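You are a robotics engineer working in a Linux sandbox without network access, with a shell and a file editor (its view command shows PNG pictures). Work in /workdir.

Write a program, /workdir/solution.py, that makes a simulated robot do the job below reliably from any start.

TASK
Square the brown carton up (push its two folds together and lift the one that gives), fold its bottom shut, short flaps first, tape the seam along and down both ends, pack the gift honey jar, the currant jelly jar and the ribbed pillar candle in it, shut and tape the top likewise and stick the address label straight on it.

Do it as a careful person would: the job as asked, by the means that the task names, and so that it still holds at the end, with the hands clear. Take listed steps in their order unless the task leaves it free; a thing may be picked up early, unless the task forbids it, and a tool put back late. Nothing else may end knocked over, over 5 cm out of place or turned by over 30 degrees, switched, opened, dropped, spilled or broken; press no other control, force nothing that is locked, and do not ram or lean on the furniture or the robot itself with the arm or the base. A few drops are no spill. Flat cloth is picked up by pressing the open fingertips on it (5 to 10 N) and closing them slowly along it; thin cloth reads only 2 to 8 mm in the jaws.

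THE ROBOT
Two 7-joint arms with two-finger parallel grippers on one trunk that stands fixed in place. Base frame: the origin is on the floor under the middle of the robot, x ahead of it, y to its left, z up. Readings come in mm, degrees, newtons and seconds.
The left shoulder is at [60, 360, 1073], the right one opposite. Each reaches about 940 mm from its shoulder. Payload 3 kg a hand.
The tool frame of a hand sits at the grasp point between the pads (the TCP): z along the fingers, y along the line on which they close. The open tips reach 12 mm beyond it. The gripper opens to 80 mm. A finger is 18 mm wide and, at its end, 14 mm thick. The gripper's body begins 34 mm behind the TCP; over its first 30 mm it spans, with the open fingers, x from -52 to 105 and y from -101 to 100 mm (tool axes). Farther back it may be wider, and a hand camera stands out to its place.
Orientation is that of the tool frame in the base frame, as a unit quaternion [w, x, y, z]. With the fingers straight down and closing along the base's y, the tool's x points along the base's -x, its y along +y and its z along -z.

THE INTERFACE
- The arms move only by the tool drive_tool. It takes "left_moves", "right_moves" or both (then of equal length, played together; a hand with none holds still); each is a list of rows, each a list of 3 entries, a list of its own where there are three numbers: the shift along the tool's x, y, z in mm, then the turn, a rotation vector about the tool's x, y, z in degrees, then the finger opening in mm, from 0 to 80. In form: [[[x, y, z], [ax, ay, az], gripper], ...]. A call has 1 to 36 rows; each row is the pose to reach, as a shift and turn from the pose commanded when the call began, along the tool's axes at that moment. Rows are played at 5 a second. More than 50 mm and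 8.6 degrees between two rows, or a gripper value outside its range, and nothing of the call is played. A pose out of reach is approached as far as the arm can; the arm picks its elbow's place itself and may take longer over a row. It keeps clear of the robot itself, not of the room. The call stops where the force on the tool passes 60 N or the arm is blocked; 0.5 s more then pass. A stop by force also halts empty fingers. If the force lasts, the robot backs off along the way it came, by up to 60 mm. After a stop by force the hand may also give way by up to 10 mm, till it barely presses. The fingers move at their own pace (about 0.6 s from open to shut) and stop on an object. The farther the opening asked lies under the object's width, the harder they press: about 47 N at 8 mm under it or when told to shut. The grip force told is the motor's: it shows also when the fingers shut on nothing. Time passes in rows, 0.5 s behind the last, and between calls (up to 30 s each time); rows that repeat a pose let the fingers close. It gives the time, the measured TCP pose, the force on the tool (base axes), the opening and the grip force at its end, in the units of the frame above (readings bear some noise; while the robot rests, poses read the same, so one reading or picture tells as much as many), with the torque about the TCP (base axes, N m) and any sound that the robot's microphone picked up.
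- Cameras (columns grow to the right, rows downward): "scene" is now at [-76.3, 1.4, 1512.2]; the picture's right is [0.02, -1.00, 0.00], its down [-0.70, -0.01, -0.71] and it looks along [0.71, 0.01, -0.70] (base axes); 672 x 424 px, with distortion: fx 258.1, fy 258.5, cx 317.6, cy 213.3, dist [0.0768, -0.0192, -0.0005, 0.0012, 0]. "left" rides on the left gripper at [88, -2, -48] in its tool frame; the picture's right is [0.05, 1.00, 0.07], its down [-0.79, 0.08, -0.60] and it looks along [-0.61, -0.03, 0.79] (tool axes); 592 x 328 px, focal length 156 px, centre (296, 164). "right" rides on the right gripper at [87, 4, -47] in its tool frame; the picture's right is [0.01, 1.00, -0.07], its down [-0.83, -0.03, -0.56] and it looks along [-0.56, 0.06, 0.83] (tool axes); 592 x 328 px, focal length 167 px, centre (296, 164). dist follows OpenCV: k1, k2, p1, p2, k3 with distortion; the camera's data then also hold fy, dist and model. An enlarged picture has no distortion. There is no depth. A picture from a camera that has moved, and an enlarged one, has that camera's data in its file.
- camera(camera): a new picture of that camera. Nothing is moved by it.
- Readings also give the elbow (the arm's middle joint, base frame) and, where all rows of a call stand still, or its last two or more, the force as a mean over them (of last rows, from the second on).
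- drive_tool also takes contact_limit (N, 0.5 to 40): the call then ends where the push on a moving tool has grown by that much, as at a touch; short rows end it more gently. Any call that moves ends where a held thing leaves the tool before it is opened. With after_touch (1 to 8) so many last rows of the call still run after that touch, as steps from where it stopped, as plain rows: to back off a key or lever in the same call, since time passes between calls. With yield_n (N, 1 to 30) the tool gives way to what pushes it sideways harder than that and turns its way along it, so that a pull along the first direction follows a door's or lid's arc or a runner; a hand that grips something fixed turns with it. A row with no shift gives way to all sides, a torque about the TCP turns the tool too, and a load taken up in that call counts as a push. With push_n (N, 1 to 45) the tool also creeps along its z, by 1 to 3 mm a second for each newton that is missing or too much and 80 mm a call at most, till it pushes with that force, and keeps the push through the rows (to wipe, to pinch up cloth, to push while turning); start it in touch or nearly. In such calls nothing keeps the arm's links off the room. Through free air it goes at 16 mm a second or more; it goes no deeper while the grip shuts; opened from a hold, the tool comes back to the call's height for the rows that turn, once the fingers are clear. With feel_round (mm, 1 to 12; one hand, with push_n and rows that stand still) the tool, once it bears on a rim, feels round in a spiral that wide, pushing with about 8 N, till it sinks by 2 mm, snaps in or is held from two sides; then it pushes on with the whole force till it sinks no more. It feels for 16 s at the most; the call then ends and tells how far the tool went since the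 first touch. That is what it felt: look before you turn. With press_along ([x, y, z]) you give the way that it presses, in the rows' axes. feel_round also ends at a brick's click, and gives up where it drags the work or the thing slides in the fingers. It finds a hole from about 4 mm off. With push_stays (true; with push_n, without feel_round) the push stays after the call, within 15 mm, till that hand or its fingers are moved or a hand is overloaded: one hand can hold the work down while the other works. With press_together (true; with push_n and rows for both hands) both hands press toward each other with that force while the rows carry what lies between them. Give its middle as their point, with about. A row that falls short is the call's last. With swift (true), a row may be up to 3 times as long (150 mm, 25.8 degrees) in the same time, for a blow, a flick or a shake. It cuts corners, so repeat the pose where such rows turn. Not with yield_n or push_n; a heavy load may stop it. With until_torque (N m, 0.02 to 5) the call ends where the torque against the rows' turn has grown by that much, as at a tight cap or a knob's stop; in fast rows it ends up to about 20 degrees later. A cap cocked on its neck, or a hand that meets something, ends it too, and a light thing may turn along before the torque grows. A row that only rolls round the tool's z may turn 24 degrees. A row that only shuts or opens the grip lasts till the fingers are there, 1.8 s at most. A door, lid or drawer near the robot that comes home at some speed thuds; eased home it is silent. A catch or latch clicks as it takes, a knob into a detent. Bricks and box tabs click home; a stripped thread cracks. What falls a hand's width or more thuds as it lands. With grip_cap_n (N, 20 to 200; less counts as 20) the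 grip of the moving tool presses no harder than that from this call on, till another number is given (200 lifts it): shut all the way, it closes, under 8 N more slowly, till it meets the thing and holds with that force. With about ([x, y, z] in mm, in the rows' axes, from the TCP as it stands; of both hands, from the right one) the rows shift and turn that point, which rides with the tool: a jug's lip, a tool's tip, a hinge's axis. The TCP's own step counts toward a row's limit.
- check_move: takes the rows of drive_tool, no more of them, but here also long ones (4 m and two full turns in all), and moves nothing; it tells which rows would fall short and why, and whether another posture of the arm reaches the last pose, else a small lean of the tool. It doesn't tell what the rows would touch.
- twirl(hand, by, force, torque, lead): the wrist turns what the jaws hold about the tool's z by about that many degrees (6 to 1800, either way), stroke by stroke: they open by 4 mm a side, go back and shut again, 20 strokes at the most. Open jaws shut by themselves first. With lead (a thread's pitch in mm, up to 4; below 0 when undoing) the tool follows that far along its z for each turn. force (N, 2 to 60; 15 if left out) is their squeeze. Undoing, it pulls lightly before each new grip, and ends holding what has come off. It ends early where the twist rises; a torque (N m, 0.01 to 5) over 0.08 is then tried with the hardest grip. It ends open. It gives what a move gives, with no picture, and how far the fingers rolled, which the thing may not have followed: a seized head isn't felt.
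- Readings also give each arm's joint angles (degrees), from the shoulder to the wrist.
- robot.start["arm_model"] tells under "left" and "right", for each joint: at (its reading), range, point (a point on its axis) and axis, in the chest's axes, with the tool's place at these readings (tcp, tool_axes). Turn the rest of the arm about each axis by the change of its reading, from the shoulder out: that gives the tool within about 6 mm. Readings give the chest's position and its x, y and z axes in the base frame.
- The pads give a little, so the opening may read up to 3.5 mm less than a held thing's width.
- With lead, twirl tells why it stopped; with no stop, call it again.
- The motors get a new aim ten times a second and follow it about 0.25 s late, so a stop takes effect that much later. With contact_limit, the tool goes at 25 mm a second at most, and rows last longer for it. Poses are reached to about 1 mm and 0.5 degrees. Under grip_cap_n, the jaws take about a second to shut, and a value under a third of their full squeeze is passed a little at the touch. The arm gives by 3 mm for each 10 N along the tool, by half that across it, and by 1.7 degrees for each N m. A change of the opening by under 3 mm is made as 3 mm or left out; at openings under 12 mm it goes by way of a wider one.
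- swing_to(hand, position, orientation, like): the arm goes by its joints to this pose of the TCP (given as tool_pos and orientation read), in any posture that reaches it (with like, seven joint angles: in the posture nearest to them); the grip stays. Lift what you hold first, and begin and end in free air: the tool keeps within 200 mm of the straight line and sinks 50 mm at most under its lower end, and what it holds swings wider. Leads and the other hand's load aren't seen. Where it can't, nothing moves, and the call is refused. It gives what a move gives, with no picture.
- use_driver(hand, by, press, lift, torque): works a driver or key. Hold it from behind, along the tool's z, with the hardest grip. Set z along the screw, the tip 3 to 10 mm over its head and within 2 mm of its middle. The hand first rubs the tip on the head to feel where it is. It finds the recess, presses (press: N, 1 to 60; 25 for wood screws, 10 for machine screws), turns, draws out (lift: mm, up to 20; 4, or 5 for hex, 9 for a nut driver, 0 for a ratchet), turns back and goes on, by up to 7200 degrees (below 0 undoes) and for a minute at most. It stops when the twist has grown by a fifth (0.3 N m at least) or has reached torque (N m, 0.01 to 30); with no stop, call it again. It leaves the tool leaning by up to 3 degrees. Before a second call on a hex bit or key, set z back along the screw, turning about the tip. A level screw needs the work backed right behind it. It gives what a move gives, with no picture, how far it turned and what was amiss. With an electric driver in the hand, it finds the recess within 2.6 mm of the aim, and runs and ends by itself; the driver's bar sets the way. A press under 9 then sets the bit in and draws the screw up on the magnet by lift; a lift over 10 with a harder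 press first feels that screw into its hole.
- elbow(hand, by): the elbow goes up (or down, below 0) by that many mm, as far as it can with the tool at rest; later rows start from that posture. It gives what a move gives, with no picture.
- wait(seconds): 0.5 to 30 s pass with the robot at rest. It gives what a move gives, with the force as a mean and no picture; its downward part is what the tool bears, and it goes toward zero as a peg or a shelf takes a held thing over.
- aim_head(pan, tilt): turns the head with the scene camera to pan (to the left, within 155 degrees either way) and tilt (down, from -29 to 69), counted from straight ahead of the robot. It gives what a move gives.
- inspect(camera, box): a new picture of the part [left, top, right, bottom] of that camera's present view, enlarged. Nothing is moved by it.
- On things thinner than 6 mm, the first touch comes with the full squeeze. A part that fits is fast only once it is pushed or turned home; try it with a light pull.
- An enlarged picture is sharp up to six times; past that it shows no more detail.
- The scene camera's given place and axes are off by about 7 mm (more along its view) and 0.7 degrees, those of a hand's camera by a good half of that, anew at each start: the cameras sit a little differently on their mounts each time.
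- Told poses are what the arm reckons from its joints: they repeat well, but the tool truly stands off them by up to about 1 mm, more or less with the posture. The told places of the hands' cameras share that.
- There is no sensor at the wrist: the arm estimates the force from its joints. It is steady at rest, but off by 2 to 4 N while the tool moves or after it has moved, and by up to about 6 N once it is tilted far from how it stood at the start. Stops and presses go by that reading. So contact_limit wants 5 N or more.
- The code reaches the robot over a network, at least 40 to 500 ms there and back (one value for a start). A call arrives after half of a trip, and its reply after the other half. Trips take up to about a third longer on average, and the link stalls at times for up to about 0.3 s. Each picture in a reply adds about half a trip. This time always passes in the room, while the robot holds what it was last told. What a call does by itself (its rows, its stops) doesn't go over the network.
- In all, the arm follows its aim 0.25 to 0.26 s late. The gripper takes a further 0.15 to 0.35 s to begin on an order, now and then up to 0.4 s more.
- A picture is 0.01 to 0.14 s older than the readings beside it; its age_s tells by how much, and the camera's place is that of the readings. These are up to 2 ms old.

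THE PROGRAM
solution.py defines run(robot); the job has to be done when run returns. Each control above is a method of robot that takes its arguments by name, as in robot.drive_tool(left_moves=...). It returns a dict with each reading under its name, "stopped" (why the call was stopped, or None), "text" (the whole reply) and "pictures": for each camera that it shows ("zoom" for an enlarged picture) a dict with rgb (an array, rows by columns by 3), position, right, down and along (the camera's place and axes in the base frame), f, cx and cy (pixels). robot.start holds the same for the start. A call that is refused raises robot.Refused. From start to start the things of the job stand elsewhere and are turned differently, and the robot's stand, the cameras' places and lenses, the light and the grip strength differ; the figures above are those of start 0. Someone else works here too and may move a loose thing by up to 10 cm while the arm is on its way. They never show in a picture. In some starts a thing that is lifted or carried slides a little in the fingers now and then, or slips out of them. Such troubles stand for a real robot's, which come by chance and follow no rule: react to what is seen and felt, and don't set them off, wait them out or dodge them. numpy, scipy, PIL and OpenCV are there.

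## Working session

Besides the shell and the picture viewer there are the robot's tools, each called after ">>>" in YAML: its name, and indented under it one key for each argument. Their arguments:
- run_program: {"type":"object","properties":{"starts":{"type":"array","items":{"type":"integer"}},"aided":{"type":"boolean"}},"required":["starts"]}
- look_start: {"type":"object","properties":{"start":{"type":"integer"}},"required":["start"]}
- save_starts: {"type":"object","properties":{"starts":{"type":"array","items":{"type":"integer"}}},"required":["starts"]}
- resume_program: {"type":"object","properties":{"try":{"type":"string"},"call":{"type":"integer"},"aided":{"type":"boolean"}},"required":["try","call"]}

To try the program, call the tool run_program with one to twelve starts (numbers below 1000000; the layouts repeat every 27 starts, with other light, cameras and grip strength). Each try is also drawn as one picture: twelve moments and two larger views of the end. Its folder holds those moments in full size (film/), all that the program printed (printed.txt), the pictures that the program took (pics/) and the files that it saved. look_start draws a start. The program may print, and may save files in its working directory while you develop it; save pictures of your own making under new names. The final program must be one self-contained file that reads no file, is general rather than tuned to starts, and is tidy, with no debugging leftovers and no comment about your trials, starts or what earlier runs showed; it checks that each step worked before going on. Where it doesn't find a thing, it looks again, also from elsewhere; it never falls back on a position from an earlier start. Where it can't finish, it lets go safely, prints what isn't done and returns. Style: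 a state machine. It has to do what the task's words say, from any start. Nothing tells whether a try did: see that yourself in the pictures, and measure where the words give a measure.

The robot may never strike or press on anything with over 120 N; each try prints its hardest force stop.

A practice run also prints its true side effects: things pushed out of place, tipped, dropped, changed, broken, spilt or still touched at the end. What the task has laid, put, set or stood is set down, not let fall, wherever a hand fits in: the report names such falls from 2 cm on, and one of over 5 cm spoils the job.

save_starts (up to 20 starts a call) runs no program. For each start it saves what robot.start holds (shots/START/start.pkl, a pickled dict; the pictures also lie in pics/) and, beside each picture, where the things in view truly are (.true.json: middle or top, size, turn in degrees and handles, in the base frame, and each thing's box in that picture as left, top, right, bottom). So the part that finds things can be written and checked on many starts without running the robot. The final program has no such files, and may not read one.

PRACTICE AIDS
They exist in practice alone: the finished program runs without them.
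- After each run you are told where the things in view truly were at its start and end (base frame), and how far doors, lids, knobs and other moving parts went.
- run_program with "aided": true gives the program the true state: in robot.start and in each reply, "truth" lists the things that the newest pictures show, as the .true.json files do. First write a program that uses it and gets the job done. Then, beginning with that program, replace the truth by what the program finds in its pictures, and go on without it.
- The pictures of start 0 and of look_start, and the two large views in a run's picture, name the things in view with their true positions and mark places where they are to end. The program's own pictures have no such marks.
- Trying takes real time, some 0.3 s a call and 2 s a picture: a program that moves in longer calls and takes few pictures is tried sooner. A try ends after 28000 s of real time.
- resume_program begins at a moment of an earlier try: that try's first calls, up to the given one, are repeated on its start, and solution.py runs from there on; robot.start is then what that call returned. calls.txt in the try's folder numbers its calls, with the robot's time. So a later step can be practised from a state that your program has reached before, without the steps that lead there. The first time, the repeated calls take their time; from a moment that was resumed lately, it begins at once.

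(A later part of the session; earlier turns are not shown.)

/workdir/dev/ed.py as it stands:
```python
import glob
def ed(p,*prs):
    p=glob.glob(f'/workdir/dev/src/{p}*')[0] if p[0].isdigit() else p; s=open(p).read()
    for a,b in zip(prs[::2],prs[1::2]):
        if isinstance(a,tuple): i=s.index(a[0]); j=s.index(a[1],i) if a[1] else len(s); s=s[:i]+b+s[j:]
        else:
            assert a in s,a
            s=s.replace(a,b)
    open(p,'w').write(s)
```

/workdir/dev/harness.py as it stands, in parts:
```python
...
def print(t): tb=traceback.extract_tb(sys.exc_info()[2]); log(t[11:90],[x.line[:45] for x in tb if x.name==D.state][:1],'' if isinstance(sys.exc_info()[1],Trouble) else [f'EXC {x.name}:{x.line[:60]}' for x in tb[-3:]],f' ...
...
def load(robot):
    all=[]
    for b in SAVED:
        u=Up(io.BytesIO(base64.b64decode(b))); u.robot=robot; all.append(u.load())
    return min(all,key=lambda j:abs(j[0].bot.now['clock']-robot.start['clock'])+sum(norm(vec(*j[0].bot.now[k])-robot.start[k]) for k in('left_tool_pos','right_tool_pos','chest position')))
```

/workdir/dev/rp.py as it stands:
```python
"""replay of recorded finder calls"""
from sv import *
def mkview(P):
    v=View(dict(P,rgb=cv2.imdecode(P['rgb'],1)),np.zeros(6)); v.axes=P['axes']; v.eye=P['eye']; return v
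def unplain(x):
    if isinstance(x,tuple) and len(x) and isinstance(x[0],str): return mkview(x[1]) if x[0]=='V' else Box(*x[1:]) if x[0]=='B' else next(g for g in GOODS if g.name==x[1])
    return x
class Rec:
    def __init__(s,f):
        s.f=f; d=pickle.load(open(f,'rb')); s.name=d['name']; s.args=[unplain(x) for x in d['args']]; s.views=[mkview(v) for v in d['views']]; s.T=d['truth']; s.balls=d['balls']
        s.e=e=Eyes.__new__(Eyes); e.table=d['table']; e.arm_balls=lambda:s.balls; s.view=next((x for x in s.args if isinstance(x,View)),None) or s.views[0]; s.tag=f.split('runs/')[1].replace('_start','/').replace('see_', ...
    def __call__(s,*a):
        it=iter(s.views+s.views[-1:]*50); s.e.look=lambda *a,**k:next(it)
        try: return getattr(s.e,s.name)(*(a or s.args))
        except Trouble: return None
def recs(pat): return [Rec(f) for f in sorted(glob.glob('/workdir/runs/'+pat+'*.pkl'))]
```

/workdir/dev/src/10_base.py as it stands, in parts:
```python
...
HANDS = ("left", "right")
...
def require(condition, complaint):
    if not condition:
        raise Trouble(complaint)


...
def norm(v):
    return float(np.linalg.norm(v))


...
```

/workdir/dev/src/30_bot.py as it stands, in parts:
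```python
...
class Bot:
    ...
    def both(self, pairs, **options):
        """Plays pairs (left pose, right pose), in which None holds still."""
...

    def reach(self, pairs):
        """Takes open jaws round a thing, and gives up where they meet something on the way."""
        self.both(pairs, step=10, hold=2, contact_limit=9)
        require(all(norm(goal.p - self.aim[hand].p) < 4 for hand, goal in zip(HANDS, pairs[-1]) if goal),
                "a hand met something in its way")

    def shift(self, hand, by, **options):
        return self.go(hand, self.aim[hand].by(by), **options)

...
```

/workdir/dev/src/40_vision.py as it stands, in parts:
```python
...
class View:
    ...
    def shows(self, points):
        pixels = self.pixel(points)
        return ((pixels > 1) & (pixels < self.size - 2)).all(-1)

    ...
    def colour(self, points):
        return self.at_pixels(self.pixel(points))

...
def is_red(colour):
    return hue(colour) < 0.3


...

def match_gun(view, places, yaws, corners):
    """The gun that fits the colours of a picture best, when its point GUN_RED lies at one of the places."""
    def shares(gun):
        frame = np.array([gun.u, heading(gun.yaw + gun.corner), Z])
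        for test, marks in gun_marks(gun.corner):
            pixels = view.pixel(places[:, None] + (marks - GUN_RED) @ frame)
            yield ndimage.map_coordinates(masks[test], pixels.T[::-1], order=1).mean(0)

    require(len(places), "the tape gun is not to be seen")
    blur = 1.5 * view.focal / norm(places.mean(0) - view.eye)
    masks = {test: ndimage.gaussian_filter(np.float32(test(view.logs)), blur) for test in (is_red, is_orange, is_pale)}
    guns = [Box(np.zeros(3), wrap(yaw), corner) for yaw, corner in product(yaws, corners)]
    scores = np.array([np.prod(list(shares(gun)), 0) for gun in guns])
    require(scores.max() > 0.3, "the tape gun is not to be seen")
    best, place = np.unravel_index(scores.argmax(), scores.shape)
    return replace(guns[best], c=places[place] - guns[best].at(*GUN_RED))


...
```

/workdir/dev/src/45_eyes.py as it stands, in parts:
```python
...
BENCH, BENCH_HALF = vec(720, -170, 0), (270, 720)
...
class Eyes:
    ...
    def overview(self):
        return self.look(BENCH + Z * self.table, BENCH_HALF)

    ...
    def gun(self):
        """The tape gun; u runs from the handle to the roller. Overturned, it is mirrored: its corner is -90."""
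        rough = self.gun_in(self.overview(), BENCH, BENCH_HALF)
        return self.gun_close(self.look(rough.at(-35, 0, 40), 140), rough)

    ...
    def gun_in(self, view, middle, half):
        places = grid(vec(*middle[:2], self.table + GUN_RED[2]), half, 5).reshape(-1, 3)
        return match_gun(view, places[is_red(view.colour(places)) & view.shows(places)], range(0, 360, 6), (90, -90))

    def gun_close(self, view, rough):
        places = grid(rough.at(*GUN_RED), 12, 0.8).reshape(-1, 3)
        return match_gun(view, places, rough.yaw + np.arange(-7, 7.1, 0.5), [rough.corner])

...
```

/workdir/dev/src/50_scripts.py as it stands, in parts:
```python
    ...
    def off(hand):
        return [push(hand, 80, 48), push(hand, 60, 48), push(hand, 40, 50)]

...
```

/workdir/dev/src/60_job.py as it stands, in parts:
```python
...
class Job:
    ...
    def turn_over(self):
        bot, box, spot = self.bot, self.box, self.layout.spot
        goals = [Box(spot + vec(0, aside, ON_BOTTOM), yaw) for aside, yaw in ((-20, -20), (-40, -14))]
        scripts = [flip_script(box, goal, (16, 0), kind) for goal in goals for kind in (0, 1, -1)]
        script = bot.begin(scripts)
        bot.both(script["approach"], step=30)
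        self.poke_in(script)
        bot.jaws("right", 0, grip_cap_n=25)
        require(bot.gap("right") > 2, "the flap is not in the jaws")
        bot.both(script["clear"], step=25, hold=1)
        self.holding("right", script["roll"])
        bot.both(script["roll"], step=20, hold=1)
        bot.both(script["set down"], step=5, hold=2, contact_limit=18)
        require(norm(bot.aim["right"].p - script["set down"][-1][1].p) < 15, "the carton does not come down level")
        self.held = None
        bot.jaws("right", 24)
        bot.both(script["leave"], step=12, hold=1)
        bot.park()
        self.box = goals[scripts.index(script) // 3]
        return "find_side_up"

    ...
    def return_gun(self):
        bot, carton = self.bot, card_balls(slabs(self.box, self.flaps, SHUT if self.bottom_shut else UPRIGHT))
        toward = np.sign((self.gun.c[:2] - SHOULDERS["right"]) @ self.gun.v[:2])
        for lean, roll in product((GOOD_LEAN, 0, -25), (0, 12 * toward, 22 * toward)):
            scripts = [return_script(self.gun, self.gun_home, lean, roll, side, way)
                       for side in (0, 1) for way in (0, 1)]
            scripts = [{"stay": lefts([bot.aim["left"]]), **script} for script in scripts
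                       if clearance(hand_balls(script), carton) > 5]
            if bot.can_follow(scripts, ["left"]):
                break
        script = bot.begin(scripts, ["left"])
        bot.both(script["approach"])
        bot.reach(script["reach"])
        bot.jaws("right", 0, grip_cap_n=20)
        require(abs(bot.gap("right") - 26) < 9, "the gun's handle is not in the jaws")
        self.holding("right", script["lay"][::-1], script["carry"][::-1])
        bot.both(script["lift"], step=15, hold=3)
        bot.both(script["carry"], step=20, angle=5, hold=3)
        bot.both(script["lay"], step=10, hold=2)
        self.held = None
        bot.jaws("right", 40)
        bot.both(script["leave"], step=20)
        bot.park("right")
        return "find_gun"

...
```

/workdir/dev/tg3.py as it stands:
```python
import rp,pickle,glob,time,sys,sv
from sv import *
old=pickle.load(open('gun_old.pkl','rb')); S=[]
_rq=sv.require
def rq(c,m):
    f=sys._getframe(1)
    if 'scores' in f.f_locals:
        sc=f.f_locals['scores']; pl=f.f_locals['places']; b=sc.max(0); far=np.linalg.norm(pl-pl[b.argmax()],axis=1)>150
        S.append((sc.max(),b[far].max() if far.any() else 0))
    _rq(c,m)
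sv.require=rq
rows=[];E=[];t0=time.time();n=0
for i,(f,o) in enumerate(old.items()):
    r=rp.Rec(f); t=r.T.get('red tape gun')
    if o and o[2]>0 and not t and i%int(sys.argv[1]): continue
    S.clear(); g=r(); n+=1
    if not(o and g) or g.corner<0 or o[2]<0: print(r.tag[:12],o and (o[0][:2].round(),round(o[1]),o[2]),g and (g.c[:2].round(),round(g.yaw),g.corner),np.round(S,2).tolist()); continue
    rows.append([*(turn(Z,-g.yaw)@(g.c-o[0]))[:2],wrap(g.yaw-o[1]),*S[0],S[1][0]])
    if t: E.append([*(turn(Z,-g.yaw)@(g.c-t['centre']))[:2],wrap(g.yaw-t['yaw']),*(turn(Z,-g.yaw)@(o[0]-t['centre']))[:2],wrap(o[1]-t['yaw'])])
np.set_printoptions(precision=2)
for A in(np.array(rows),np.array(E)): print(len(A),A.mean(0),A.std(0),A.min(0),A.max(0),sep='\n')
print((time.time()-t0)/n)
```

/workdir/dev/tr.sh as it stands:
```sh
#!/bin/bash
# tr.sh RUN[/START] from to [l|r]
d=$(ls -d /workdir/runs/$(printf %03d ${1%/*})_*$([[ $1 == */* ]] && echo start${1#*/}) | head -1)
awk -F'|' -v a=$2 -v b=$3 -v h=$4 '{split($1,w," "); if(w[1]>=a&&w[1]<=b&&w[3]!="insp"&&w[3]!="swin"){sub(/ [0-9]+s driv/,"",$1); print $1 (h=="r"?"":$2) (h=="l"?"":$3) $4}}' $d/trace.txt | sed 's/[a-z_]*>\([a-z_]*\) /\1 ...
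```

```bash
cd /workdir/dev && sed -i 's/_rq=sv.require/import off; _rq=off.require/; s/^sv.require=rq/off.require=rq/' tg3.py && python tg3.py 8 | cut -c1-170
```

```text
084/4/0287_g (array([ 759., -595.]), 28, -90) (array([ 768., -592.]), 31, -90) [[0.75, 0.06], [0.86, 0.0]]
084/4/0289_g (array([ 761., -590.]), 30, -90) (array([ 762., -591.]), 32, -90) [[0.76, 0.02], [0.96, 0.0]]
084/4/0293_g (array([ 759., -594.]), 29, -90) (array([ 768., -592.]), 31, -90) [[0.76, 0.06], [0.87, 0.0]]
084/4/0295_g (array([ 761., -590.]), 29, -90) (array([ 763., -589.]), 32, -90) [[0.73, 0.02], [0.94, 0.0]]
084/4/0299_g (array([ 759., -595.]), 28, -90) (array([ 766., -593.]), 31, -90) [[0.78, 0.06], [0.88, 0.0]]
084/4/0301_g (array([ 761., -590.]), 29, -90) (array([ 762., -590.]), 32, -90) [[0.72, 0.02], [0.93, 0.0]]
086/13/0287_ None None [[0.12999999523162842, 0.05999999865889549]]
086/13/0294_ None None [[0.12999999523162842, 0.05999999865889549]]
086/13/0301_ None None [[0.11999999731779099, 0.07000000029802322]]
086/4/0033_g None (array([ 880., -583.]), -9, 90) [[0.69, 0.3], [0.76, 0.0]]
086/4/0070_g None (array([ 878., -582.]), -12, 90) [[0.73, 0.32], [0.77, 0.0]]
086/4/0097_g None (array([ 880., -583.]), -9, 90) [[0.71, 0.3], [0.76, 0.0]]
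086/4/0124_g None (array([ 881., -583.]), -10, 90) [[0.68, 0.31], [0.73, 0.0]]
087/12/0259_ None (array([ 865., -517.]), -95, -90) [[0.86, 0.55], [0.93, 0.0]]
087/12/0261_ (array([ 859., -524.]), 268, -90) (array([ 866., -522.]), -96, -90) [[0.87, 0.15], [0.96, 0.0]]
087/12/0265_ None (array([ 865., -518.]), -94, -90) [[0.85, 0.6], [0.93, 0.0]]
087/12/0267_ (array([ 859., -524.]), 268, -90) (array([ 865., -523.]), -96, -90) [[0.89, 0.16], [0.96, 0.0]]
088/2/0045_g (array([ 758., -603.]), 58, -90) (array([ 766., -608.]), 54, -90) [[0.73, 0.18], [0.89, 0.0]]
088/4/0045_g (array([ 841., -525.]), 38, -90) (array([ 849., -524.]), 40, -90) [[0.67, 0.1], [0.91, 0.0]]
088/4/0057_g (array([ 837., -521.]), 37, -90) (array([ 847., -520.]), 39, -90) [[0.66, 0.09], [0.9, 0.0]]
088/8/0046_g (array([ 734., -557.]), 39, -90) (array([ 739., -557.]), 42, -90) [[0.64, 0.13], [0.9, 0.0]]
108/178/0282 None (array([ 809., -534.]), 172, -90) [[0.73, 0.41], [0.81, 0.0]]
108/178/0285 None (array([ 809., -542.]), 172, -90) [[0.86, 0.04], [0.9, 0.0]]
108/178/0289 None (array([ 808., -536.]), 171, -90) [[0.69, 0.41], [0.82, 0.0]]
108/178/0292 None (array([ 809., -541.]), 172, -90) [[0.7, 0.07], [0.89, 0.0]]
108/178/0296 None (array([ 810., -537.]), 172, -90) [[0.69, 0.4], [0.82, 0.0]]
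108/178/0299 None (array([ 809., -543.]), 172, -90) [[0.71, 0.09], [0.89, 0.0]]
109/196/0492 None (array([ 652., -584.]), 130, -90) [[0.71, 0.38], [0.86, 0.0]]
109/196/0495 None (array([ 652., -579.]), 130, -90) [[0.85, 0.01], [0.98, 0.0]]
109/196/0499 None (array([ 652., -584.]), 130, -90) [[0.71, 0.37], [0.88, 0.0]]
109/196/0502 None (array([ 652., -579.]), 130, -90) [[0.85, 0.01], [0.98, 0.0]]
109/196/0506 None (array([ 652., -585.]), 130, -90) [[0.72, 0.37], [0.88, 0.0]]
109/196/0509 None (array([ 652., -579.]), 130, -90) [[0.85, 0.01], [0.98, 0.0]]
137
[ 0.25 -0.73  1.15  0.83  0.27  0.99]
[0.38 0.98 1.48 0.1  0.08 0.  ]
[-0.66 -3.   -1.07  0.49  0.11  0.97]
[1.45 0.91 4.64 0.96 0.51 0.99]
47
[ 0.73 -0.29  0.03  0.49  0.15 -0.7 ]
[0.75 1.06 0.32 0.69 1.43 1.21]
[-0.83 -2.42 -0.5  -0.99 -1.45 -3.08]
[2.   2.22 0.5  2.08 3.15 1.18]
0.3845625106026145
```

```bash
cd /workdir/dev && cat > tg4.py <<'EOF'
import rp,pickle,sys,off
from sv import *
old=pickle.load(open('gun_old.pkl','rb')); S=[]
_rq=off.require
def rq(c,m):
    L=sys._getframe(1).f_locals
    if 'scores' in L:
        sc=L['scores']; pl=L['places']; b=sc.max(0); far=np.linalg.norm(pl-pl[b.argmax()],axis=1)>150; k=np.argmax(b*far)
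        S.append((round(float(sc.max()),2),round(float((b*far)[k]),2),pl[k][:2].round(),L['guns'][sc[:,k].argmax()].corner))
    _rq(c,m)
off.require=rq
rows=[]
for i,(f,o) in enumerate(old.items()):
    if o and o[2]>0 and i%int(sys.argv[1]): continue
    r=rp.Rec(f); S.clear(); g=r(); rows.append((S[0][1]/S[0][0],r.tag[:12],*S[0],S[-1][0]))
rows.sort(key=lambda x:-x[0])
for x in rows[:8]: print(*x[1:])
print('true min',sorted(x[2] for x in rows)[:9],'false max',sorted(x[3] for x in rows)[-4:],'fine',sorted(x[-1] for x in rows)[:9])
EOF
python tg4.py 8
```

```text
089/33/0232_ 0.66 0.51 [615.  75.] -90 0.98
087/12/0265_ 0.85 0.6 [545. 120.] -90 0.93
087/12/0259_ 0.86 0.55 [545. 120.] -90 0.93
104/139/0309 0.68 0.42 [ 455. -580.] -90 0.98
108/178/0289 0.69 0.41 [470. 240.] 90 0.82
086/13/0301_ 0.12 0.07 [585. 155.] 90 0.12
108/178/0296 0.69 0.4 [470. 240.] 90 0.82
108/178/0282 0.73 0.41 [470. 240.] 90 0.81
true min [0.12, 0.13, 0.13, 0.49, 0.5, 0.51, 0.56, 0.59, 0.62] false max [0.42, 0.51, 0.55, 0.6] fine [0.12, 0.13, 0.13, 0.73, 0.76, 0.76, 0.77, 0.81, 0.82]
```

```bash
cd /workdir/dev && cat > e1.py <<'EOF'
from ed import ed
ed('45', 'rough = self.gun_in(self.overview(), BENCH, BENCH_HALF)', 'rough = self.gun_in(self.overview(), BENCH - Y * 290, (270, 450))',
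'''        return match_gun(view, places[is_red(view.colour(places)) & view.shows(places)], range(0, 360, 6), (90, -90))
''', '''        places = places[is_red(view.colour(places)) & view.shows(places)]
        return match_gun(view, places, range(0, 360, 4), (90, -90), 0.3)
''', '[rough.corner])', '[rough.corner], 0.6)')
ed('40', 'def match_gun(view, places, yaws, corners):', 'def match_gun(view, places, yaws, corners, least):', 'scores.max() > 0.3, "the tape', 'scores.max() > least, "the tape')
ed('30', ('    def reach(', '    def shift('), '''    def reach(self, pairs, limit=9, leeway=4):
        """Plays pairs slowly up to a touch, and gives up where that comes more than leeway short of their end."""
        self.both(pairs, step=10, hold=2, contact_limit=limit)
        require(all(norm(goal.p - self.aim[hand].p) < leeway for hand, goal in zip(HANDS, pairs[-1]) if goal),
                "a hand met something in its way")

''')
ed('60', '''        bot.both(script["set down"], step=5, hold=2, contact_limit=18)
        require(norm(bot.aim["right"].p - script["set down"][-1][1].p) < 15, "the carton does not come down level")
''', '''        bot.reach(script["set down"], 18, 15)
''', '''        bot.both(script["lay"], step=10, hold=2)
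        self.held = None
''', '''        bot.reach(script["lay"], 20, 15)
        self.held = None
''')
EOF
python e1.py; python tg4.py 10 | tail -4; grep -n "def spread_script" -A38 src/50_scripts.py | tail -34; ./tr.sh 109/202 372 400 | grep -v "back_off\|swing" | cut -c1-140; for s in 137 174 180 189 190; do ./tr.sh 109/$s 1 700 r | grep "spread anchor" | cut -c1-80; done; ./tr.sh 108/173 315 345 r | grep "spread anchor\|bear" | cut -c1-80
```

```text
086/4/0070_g 0.74 0.36 [ 670. -535.] -90 0.77
109/206/0589 0.6 0.29 [ 490. -420.] 90 0.98
086/4/0033_g 0.7 0.33 [ 670. -535.] -90 0.76
true min [0.12, 0.13, 0.13, 0.37, 0.51, 0.56, 0.58, 0.58, 0.58] false max [0.38, 0.39, 0.39, 0.39] fine [0.12, 0.13, 0.13, 0.73, 0.76, 0.76, 0.77, 0.81, 0.82]
113-    """
114-    def pinch(box):
115-        return Pose(box.on_flap(LEFT, 0, 70, CARD / 2, -45), axes(-Z, x=-box.u), 0)
116-
117-    def right(angle):
118-        return Pose.touching(box.on_flap(RIGHT, angle, 64, 0, 45), axes(-Z, x=-box.v),
119-                             (FINGER_HALF_WIDTH, 0, FINGER_END), 0)
120-
121-    def left(angle):
122-        return Pose.touching(box.on_flap(LEFT, angle, 60, 0, -45), axes(-Z, x=-box.u), (0, -22, FINGER_END), 44)
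123-
124-    def near(angle):
125-        return Pose.touching(box.on_flap(NEAR, angle, 66, 0), axes(-Z, x=box.v), (0, 35, FINGER_END), 70)
126-
127-    script = {"approach": [(pinch(found).up(55).jaws(44), right(10).by(Z * 60 - box.v * 110))],
128-              "straddle": lefts([pinch(found).jaws(44)]),
129-              "draw": lefts([pinch(found).up(4), pinch(box).up(4), pinch(box).up(-2)]),
130-              "enter": rights([right(10).up(45), right(10)]),
131-              "bend right": rights([right(-angle) for angle in range(0, 121, 15)]),
132-              "off right": rights([right(-90), right(-60), right(-40)])}
133-    if not for_packing:
134-        return {**script, "leave": [(pinch(box).up(60).jaws(44), right(-40).up(80))]}
135-    anchor = Pose.touching(box.at(30, -HALF_WIDTH, LONG_HINGE[1] + 1), axes(leaning(-box.v, 28), x=-box.v),
136-                           (FINGER_HALF_WIDTH, 0, FINGER_END), 60)
137-    return {**script,
138-            "anchor": rights([anchor.up(25), anchor.up(-3)]),
139-            "bend left": lefts([left(-angle) for angle in np.linspace(0, 100, 8)]),
140-            "off left": lefts([left(-80), left(-55), left(-35), left(-35).up(65), near(26).up(45), near(26)]),
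141-            "bend near": lefts([near(angle) for angle in (0, -20, -42)]),
142-            "leave": lefts([near(-15), near(10)]) + [(near(10).up(70), anchor.by(Z * 110 - box.v * 40))]}
143-
144-
145-def short_flaps_script(found, box, first, flared, furthest):
146-    """Creases the short flaps inward: the left hand the near one, the right hand the far one.
372 bear l* 656,-96,907 F-1,2,14 T-0.1,0.3,0 g3.2/24 r 623,-362,970 F0,-1,2 T0,0,-0.1 g0/18 
373 bear l* 656,-96,907 F-3,3,17 T-0.1,0.2,0 g3.2/24 r 623,-362,970 F0,-2,2 T0,0,-0.1 g0/19 
374 spread enter l 656,-97,907 F-2,3,16 T-0.1,0.2,0 g3.2/24 r* 674,-265,910 F0,0,2 T0,0,-0.2 g0/19 
375 gently bend right l 657,-97,907 F-1,1,16 T0,0.1,-0.1 g3.2/24 r* 644,-324,818 F-2,-3,7 T0.1,-0.1,-0.1 g0/19 
376 spread off right l 657,-97,907 F-2,1,16 T0,0.1,-0.1 g3.2/24 r* 650,-311,897 F-1,-2,-1 T0.1,-0.1,-0.2 g0/19 
377 spread anchor l 657,-97,907 F-1,0,1 T-0.2,-0.1,0.1 g3.2/24 r* 650,-276,853 F3,-1,2 T0.2,0.3,-0.1 g59.8/0 stops so far: 1, the hardest at
378 766s wait goes_well l 657,-97,907 F0,-2,0 T-0.1,0.2,0.1 g3.2/24 r 650,-277,853 F3,-1,1 T0.1,0.3,-0.1 g59.8/0 
392 spread approach l* 653,-98,962 F0,1,1 T-0.2,0.1,0 g44.3/0 r* 620,-362,971 F2,-3,1 T0.1,0,-0.1 g0/18 stops so far: 1, the hardest at 60 N
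393 reach straddle l* 654,-99,907 F1,0,0 T-0.1,0.1,0 g44.3/0 r 620,-362,971 F1,-3,1 T0.1,0,-0.1 g0/19 stops so far: 1, the hardest at 60 N
394 jaws l* 654,-99,906 F1,0,0 T-0.2,0.1,-0.1 g3.2/24 r 620,-362,971 F1,-3,2 T0.1,0,-0.1 g0/19 stops so far: 1, the hardest at 60 N
395 spread draw l* 657,-96,906 F0,1,6 T0,0.1,0 g3.2/24 r 620,-362,971 F2,-3,2 T0.1,0,-0.1 g0/19 stops so far: 1, the hardest at 60 N
396 bear l* 657,-96,906 F-2,3,12 T0,0.3,0 g3.2/24 r 620,-362,971 F1,-3,1 T0.1,0,-0.1 g0/18 stops so far: 1, the hardest at 60 N
397 bear l* 657,-96,906 F-3,4,16 T0,0.3,0 g3.2/24 r 620,-362,971 F1,-3,2 T0.1,0,-0.1 g0/19 stops so far: 1, the hardest at 60 N
398 spread enter l 657,-96,906 F-3,4,15 T0,0.2,0 g3.2/24 r* 674,-267,911 F0,0,1 T-0.1,0,-0.2 g0/19 stops so far: 1, the hardest at 60 N
399 gently bend right l 658,-96,906 F-2,3,15 T0,0.2,0 g3.2/24 r* 642,-325,818 F-1,-3,6 T0,0,-0.2 g0/19 stops so far: 1, the hardest at 60 N
400 spread off right l 658,-96,906 F0,2,14 T0,0.2,0 g3.2/24 r* 648,-312,897 F1,-2,-1 T-0.1,0.1,-0.1 g0/19 stops so far: 1, the hardest at 60
340 spread anchor r* 662,-235,861 F0,-2,-2 T0.3,-0.2,-0.1 g60.1/0 
323 spread anchor r* 662,-257,860 F0,2,8 T-0.1,0.3,0.1 g59.8/0 
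266 spread anchor r* 661,-236,850 F2,0,-1 T0.2,0.2,0 g60.2/0 
310 spread anchor r* 671,-236,855 F-2,-2,-1 T0.2,0,-0.2 g59.8/0 
335 spread anchor r* 661,-237,857 F-3,-2,7 T0.2,-0.1,0 g59.9/0 
315 bear r 633,-320,964 F-2,0,-3 T0,-0.2,0 g0/35 
319 spread anchor r* 662,-236,845 F-1,1,0 T0.1,-0.2,-0.1 g59.8/0 stops so far: 1
338 bear r 630,-322,963 F-2,0,-1 T-0.1,-0.1,-0.1 g0/38 stops so far: 1, the hard
339 bear r 630,-322,963 F-2,0,-1 T-0.1,-0.1,-0.1 g0/38 stops so far: 1, the hard
343 spread anchor r* 662,-236,843 F-1,1,5 T0.2,-0.4,0.2 g59.8/0 stops so far: 1,
344 bear r* 662,-236,843 F-3,0,17 T0.3,-0.2,0.2 g59.8/0 stops so far: 1, the har
345 bear r* 662,-236,843 F-7,0,29 T0.2,-0.1,0.1 g59.8/1 stops so far: 1, the har
```

```bash
cd /workdir/dev; wc -l src/*.py; python lint.py 20
```

```text
   117 src/10_base.py
    97 src/20_arm.py
   239 src/30_bot.py
    68 src/35_things.py
   331 src/40_vision.py
   261 src/45_eyes.py
   343 src/50_scripts.py
   185 src/55_tape.py
    51 src/57_label.py
   115 src/58_room.py
   790 src/60_job.py
  2597 total
[('unused', 'permutations')]
```

```bash
cd /workdir/dev; cat src/60_job.py | sed -n 1,330p
```

```text
# ---------------------------------------------------------------- the job

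SIDES = ((1, 1), (-1, 1), (1, -1), (-1, -1))
FLAT_HEIGHT = 13.2
TRIES, VISITS = 3, 16

# The places in the carton, in the order of filling: along, across, where the hand's camera points, and for which goods.
BERTHS = (47, -8, 180, (HONEY, JELLY)), (0, 42, -90, (CANDLE,)), (-48, -8, 0, (HONEY, JELLY))

# Where to go on after trouble in a state; other states are simply tried again.
AGAIN = {"clear_way": "find_good", "pack": "find_good", "stand_good": "find_good", "draw_good": "find_good",
         "nudge": "survey", "square": "find_fold", "stand_up": "find_tube", "fetch_carton": "find_carton",
         "spread": "find_carton", "fold_short": "find_carton", "fold_long": "find_carton", "hold_shut": "find_carton",
         "return_gun": "find_gun", "fetch_gun": "find_gun", "tape": "find_gun", "check_tape": "find_carton",
         "turn_over": "find_side_up",
         "take_label": "make_room", "stick_label": "check_label", "check_label": "make_room"}


class Job:
    """The state machine. Each state does one step, checks it and names the next state."""

    def __init__(self, robot):
        self.bot = Bot(robot)
        self.eyes = Eyes(self.bot)
        self.troubles, self.visits = Counter(), Counter()
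        self.undone = ["squaring the carton", "taping its bottom", "packing", "taping its top", "labelling"]
        self.goods, self.offset = {}, np.zeros(3)
        self.held = self.handled = self.gun_home = None
        self.holds_flaps = False
        self.flaps = self.aimed_flaps = UPRIGHT

    def run(self):
        state = "prepare"
        while state != "end":
            state = self.step(state)
        print("Not done: " + ", ".join(self.undone) if self.undone else "The parcel is ready.")

    def step(self, state):
        self.visits[state] += 1
        try:
            require(self.visits[state] <= VISITS, "the work does not get on")
            return getattr(self, state)()
        except Exception as trouble:
            print(f"Trouble in {state}: {trouble}")
        stage = state, len(self.undone), len(self.unpacked)
        self.troubles[stage] += 1
        again = self.troubles[stage] < TRIES
        backed_off = self.back_off(["right"] if again and self.holds_flaps else HANDS)
        return AGAIN.get(state, state) if again and backed_off else "end"

    def done(self, part):
        self.undone = [other for other in self.undone if other != part]

    @property
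    def bottom_shut(self):
        return "taping its bottom" not in self.undone

    @property
    def unpacked(self):
        if "packing" not in self.undone:
            return []
        return [good for good in GOODS if not (self.bottom_shut and self.box.holds(self.goods[good]))]

    # ------------------------------------------------------------ helpers of several states

    def back_off(self, hands):
        """Puts back what is held, and takes hands away from the work. Tells whether that went well."""
        bot = self.bot

        def let_go(hand):
            bot.settle(hand)
            require(not self.held or self.held[0] != hand, "the held thing has not been set down")
            if bot.aim[hand].gap < 3:
                bot.jaws(hand, min(80, bot.gap(hand) + 16))

        def rise(hand):
            bot.shift(hand, Z * np.clip(bot.floor + 230 - bot.aim[hand].p[2], 0, 130), step=15)

        def goes_well(action, *arguments):
            try:
                action(*arguments)
                return True
            except Trouble as trouble:
                print(f"Trouble in backing off: {trouble}")
                return False

        for _ in range(TRIES):
            outcomes = [goes_well(partial(bot.call, "wait", seconds=1)), not self.held or goes_well(self.put_back)]
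            upper_first = sorted(hands, key=lambda hand: -bot.aim[hand].p[2])
            outcomes += [goes_well(let_go, hand) for hand in upper_first]
            outcomes += [goes_well(action, hand) for hand in upper_first for action in (rise, bot.park)]
            if all(outcomes):
                return True
        return False

    def holding(self, hand, *parts):
        """Notes that a hand holds a thing, which it will carry through these parts of a script."""
        self.held = hand, [pair[HANDS.index(hand)] for part in parts for pair in part]

    def put_back(self):
        """Takes the held thing back along its way, from the nearest pose of that on, as far as it goes."""
        bot, (hand, way) = self.bot, self.held
        here = bot.aim[hand]
        if bot.gap(hand) > 2:
            nearest = min(range(len(way)), key=lambda i: here.steps_to(way[i], 5, 2))
            with suppress(Trouble):
                bot.go(hand, here.up(max(0, way[nearest].p[2] - here.p[2])), *way[nearest::-1], step=20, hold=2)
            bot.call("wait", seconds=1)
        if bot.gap(hand) > 2:
            self.set_down(hand, bot.aim[hand].p[2] - self.eyes.table)
        self.held, self.let_go_at = None, bot.aim[hand].p

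    def set_down(self, hand, depth):
        require(self.bot.touch(hand, -Z * depth), "nothing is felt under the thing to set down")
        self.held, self.let_go_at = None, self.bot.aim[hand].p
        self.bot.jaws(hand, min(80, self.bot.gap(hand) + 18))

    def has_moved(self, was, now, leeway):
        """Whether a hand's camera finds a thing off its place. The same offset twice is one between the cameras."""
        before, self.offset = self.offset, now - was
        return norm(self.offset) > leeway and (norm(self.offset - before) > 5 or norm(self.offset) > 2 * leeway)

    def see(self, *likely):
        """Finds the upright carton anew, and gives the angles of its upper flaps."""
        self.box, self.flaps = self.eyes.seek("right", self.eyes.upright_carton, self.box, likely or [self.flaps])
        return self.flaps

    def due(self):
        """The state that the open carton's flaps call for."""
        near, far, left, right = self.flaps
        folded, spot = min(near, far) > 40 or self.aimed_flaps == SPRUNG, self.on_spot()
        leeway, turning = (40, 14) if folded else (75, 22)
        if norm(self.box.c - spot.c) > leeway or not -14 < self.box.yaw - spot.yaw < turning:
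            return "fetch_carton"
        if folded:
            return "fold_long"
        if right > -45 or (self.bottom_shut and left > -40):
            return "spread"
        return "pack" if self.bottom_shut and self.unpacked else "fold_short"

    def find_goods(self):
        """Looks where the goods stand now; one that stays hidden is taken to be where it was last seen."""
        middle = vec(BENCH[0], self.box.c[1] + 450 if self.bottom_shut else self.label.c[1] + 90, self.eyes.table)
        for good in self.unpacked:
            with suppress(Trouble):
                self.goods[good] = self.eyes.seek("left", self.eyes.good, good, middle, (230, 340))
            require(good in self.goods, f"the {good.name} is not to be seen")

    def others(self, good):
        return [place for other, place in self.goods.items() if other is not good]

    def neighbours(self, good):
        return np.vstack([self.layout.fixtures, goods_posts(self.others(good))])

    def has_room(self, good, script):
        """Whether a hand that handles a good keeps off its neighbours, and off the flaps of the open carton."""
        balls = hand_balls(script)
        if self.bottom_shut and good in self.unpacked and clearance(balls, self.carton_balls()) < 6:
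            return False
        return room(balls, self.neighbours(good)).min() > 4

    def carton_balls(self):
        return card_balls(slabs(self.box, self.flaps, SHUT))

    def grips(self, hand, good, yaws):
        """The poses in which a hand can take a good without touching its neighbours."""
        place = self.goods[good]
        poses = [Pose(place + Z * good.grip, outreach(hand, place) @ axes(-Z, x=heading(yaw)), 66) for yaw in yaws]
        return [(yaw, pose.jaws(0)) for yaw, pose in zip(yaws, poses)
                if self.has_room(good, {"reach": only(hand, [pose.up(60), pose.up(30), pose])})]

    def carry(self, good, goal, scripts):
        """Takes a good to its goal by one of the scripts, unless it has been moved meanwhile."""
        bot, was = self.bot, self.goods[good]
        self.handled, self.let_go_at = good, was
        script = bot.begin(scripts)
        hand, = lanes(script)
        bot.both(script["approach"], hold=1)
        with suppress(Trouble):
            self.goods[good] = self.eyes.good_near(good, was, 125, self.others(good), hand)
        if self.has_moved(was, self.goods[good], 14):
            return bot.park()
        bot.reach(script["reach"])
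        bot.jaws(hand, 0, grip_cap_n=28)
        require(abs(bot.gap(hand) - 2 * good.radius) < 7, f"the {good.name} is not in the jaws")
        self.holding(hand, script["lift"], script["carry"])
        bot.both(script["lift"], step=10, hold=1)
        bot.both(script["carry"], step=25)
        bot.both(script["lower"], step=20, hold=2)
        require(bot.gap(hand) > good.radius, f"the {good.name} has left the jaws")
        self.set_down(hand, 45)
        self.part_with(hand, good, goal, script["leave"])
        self.handled = None
        bot.shift(hand, Z * 130)
        bot.park()

    def part_with(self, hand, good, place, leave):
        """Takes the open hand off a good, and strips the good off on the ground if it comes up with a finger."""
        down = self.bot.aim[hand]
        for deeper in (3, 7, 12, 16):
            self.bot.go(hand, down.up(-deeper), step=5, contact_limit=12)
            self.bot.both(leave, step=12, hold=2)
            with suppress(Trouble):
                self.eyes.good_near(good, place, 18, (), hand)
                self.goods[good] = place
                return
        raise Trouble(f"the {good.name} does not stand where it was set down")

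    def carton_room(self):
        """Balls for the room that the carton now takes from the table."""
        return self.carton_balls() + vec(0, 0, -40, 25) if self.bottom_shut else card_balls(lying_slabs(self.flat))

    def free_places(self, good, balls):
        """Places of bare table within easy reach, where a good is clear of these balls."""
        edge = self.layout.edge
        view = self.eyes.look(vec(edge.c[0] + 150, 230, self.eyes.table), (180, 330))
        places = [p for p in self.eyes.bare_places(view, edge, vec(edge.c[0], -80, 0), self.goods.values())
                  if stretch("left", p) < 740 and all(norm(p - other) > 85 for other in self.others(good))]
        places = [p for p, spare in zip(places, room(balls, goods_posts(places))) if spare > 22]
        require(places, f"there is no room for the {good.name}")
        return places

    def move_aside(self, good):
        places = self.free_places(good, self.carton_room() if self.bottom_shut else self.needed)
        goal = min(places, key=lambda p: max(740, stretch("right", p)) + 0.05 * norm(p - self.goods[good]))
        self.carry(good, goal, [carry_script("left", grip, goal + Z * good.grip, 0, 190 if self.bottom_shut else 100)
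                                for _, grip in self.grips("left", good, (180, 150, 210, 120, 90, 240, 0))])

    # ------------------------------------------------------------ states: getting ready

    def prepare(self):
        """Shows the fingers to the cameras, to learn how these sit."""
        bot, eyes, sightings = self.bot, self.eyes, []
        for pair in bot.begin([showing_script(20 * (self.visits["prepare"] - 1))])["show"]:
            bot.both([pair], hold=2)
            sightings += eyes.sight_fingers("scene", "left") + eyes.sight_fingers("scene", "right")
        require(eyes.calibrate("scene", sightings) >= 8, "the head camera does not make out the fingers")
        for hand in HANDS:
            eyes.calibrate(hand, eyes.sight_fingers(hand, hand))
        bot.park()
        return "feel_table"

    def feel_table(self):
        bot, eyes = self.bot, self.eyes
        over = Pose(eyes.seek("right", eyes.flat_carton).at(80, 0, 70), axes(-Z, y=heading(70)), 80)
        bot.both(bot.begin([{"down": rights([over.up(110), over])}])["down"], hold=2)
        require(bot.touch("right", -Z * 100), "the table is not felt")
        bot.bear("right", 12)
        eyes.table = bot.pose("right").p[2] - FINGER_END - FLAT_HEIGHT
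        bot.floor = eyes.table + 60
        bot.shift("right", Z * 120)
        bot.park()
        return "survey"

    def survey(self):
        """Finds all things, and what has to be moved before the carton can be opened."""
        eyes = self.eyes
        self.flat = eyes.seek("right", lambda: eyes.lying_carton(eyes.flat_carton()))
        self.label = eyes.seek("left", eyes.label)
        edge, gun, ball = eyes.seek("right", eyes.table_edge, self.flat), eyes.seek("right", eyes.gun), None
        with suppress(Trouble):
            ball = eyes.string_ball(vec(BENCH[0], self.label.c[1] + 150, eyes.table))
        self.layout = Layout(edge, self.label, gun, ball)
        self.find_goods()
        self.opening = next((opening for opening in islice(self.layout.openings(self.flat), 25)
                             if self.bot.can_follow([opening.nudge or square_script(self.flat, opening.lying)])), None)
        require(self.opening, "there is no room to open the carton")
        self.needed = np.vstack([self.opening.balls, self.layout.work_balls])
        self.in_way = [good for good, place in self.goods.items() if room(self.needed, goods_posts([place]))[0] < 12]
        return "clear_way" if self.in_way else "nudge" if self.opening.nudge else "square"

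    def clear_way(self):
        self.move_aside(min(self.in_way, key=lambda good: stretch("left", self.goods[good])))
        return "survey"

    def find_good(self):
        """Looks whether the good that was last handled still stands."""
        eyes, good, going_on = self.eyes, self.handled, "pack" if self.bottom_shut else "survey"
        if not good:
            return going_on
        self.goods[good] = last = vec(*self.let_go_at[:2], eyes.table)
        hand = min(HANDS, key=lambda hand: norm(LOOKOUTS[hand][:2] - last[:2]))
        if good not in self.unpacked:
            with suppress(Trouble):
                self.goods[good] = eyes.seek(hand, eyes.good_near, good, last + Z * 2 * CARD, 45, self.others(good))
                self.handled = None
                return going_on
        middle, top = eyes.seek(hand, eyes.dropped_good, good, last, self.others(good))
        self.goods[good], self.fallen = vec(*middle[:2], eyes.table), Box(middle, azimuth(top))
        if good in self.unpacked and not top[2]:
            return "stand_good" if self.bot.can_follow(self.ways_to_stand(good, self.fallen)) else "draw_good"
        self.handled = None
        return going_on

    def ways_to_stand(self, good, fallen, yaws=(0, 60, -60, 120, -120)):
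        scripts = [righting_script(hand, good, fallen, lean, yaw) for yaw, lean, hand in product(yaws, (52, 32), HANDS)]
        return [script for script in scripts if self.has_room(good, script)]

    def draw_good(self):
        """Draws a fallen good to where a hand has room to stand it up."""
        def way_is_clear(place):
            way = np.c_[np.linspace(fallen.c, place, 12), np.full(12, good.top / 2)]
            return (room(way, posts) >= np.minimum(5, room(way[:1], posts))).all()

        bot, good, fallen, posts = self.bot, self.handled, self.fallen, self.neighbours(self.handled)
        places = sorted(self.free_places(good, self.carton_room()) + Z * good.body, key=lambda p: norm(p - fallen.c))
        goals = (Box(place, fallen.yaw + spin) for place in filter(way_is_clear, places[::3])
                 for spin in (0, 50, -50, 100, -100) if norm(place - fallen.c) > 40)
        goal = next((goal for goal in islice(goals, 250) if bot.can_follow(self.ways_to_stand(good, goal, [0]))), None)
        require(goal, f"there is no room to stand the {good.name} up")
        script = bot.begin([cradle_script(hand, good, fallen, goal, side) for hand in HANDS for side in (1, -1)])
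        hand, = lanes(script)
        bot.both(script["approach"], hold=2)
        require(bot.touch(hand, -Z * 60), f"the {good.name} is not felt")
        self.let_go_at, end = goal.c, script["draw"][-1][HANDS.index(hand)]
        bot.go(hand, end.up(bot.aim[hand].p[2] - end.p[2]), step=6, angle=4, hold=3, push_n=9)
        bot.jaws(hand, 70)
        bot.both(script["leave"], step=15)
        bot.park()
        return "find_good"

    def stand_good(self):
        bot, good = self.bot, self.handled
        script = bot.begin(self.ways_to_stand(good, self.fallen))
        hand, = lanes(script)
        bot.both(script["approach"], step=25)
        bot.reach(script["reach"])
        bot.jaws(hand, 0, grip_cap_n=35)
```

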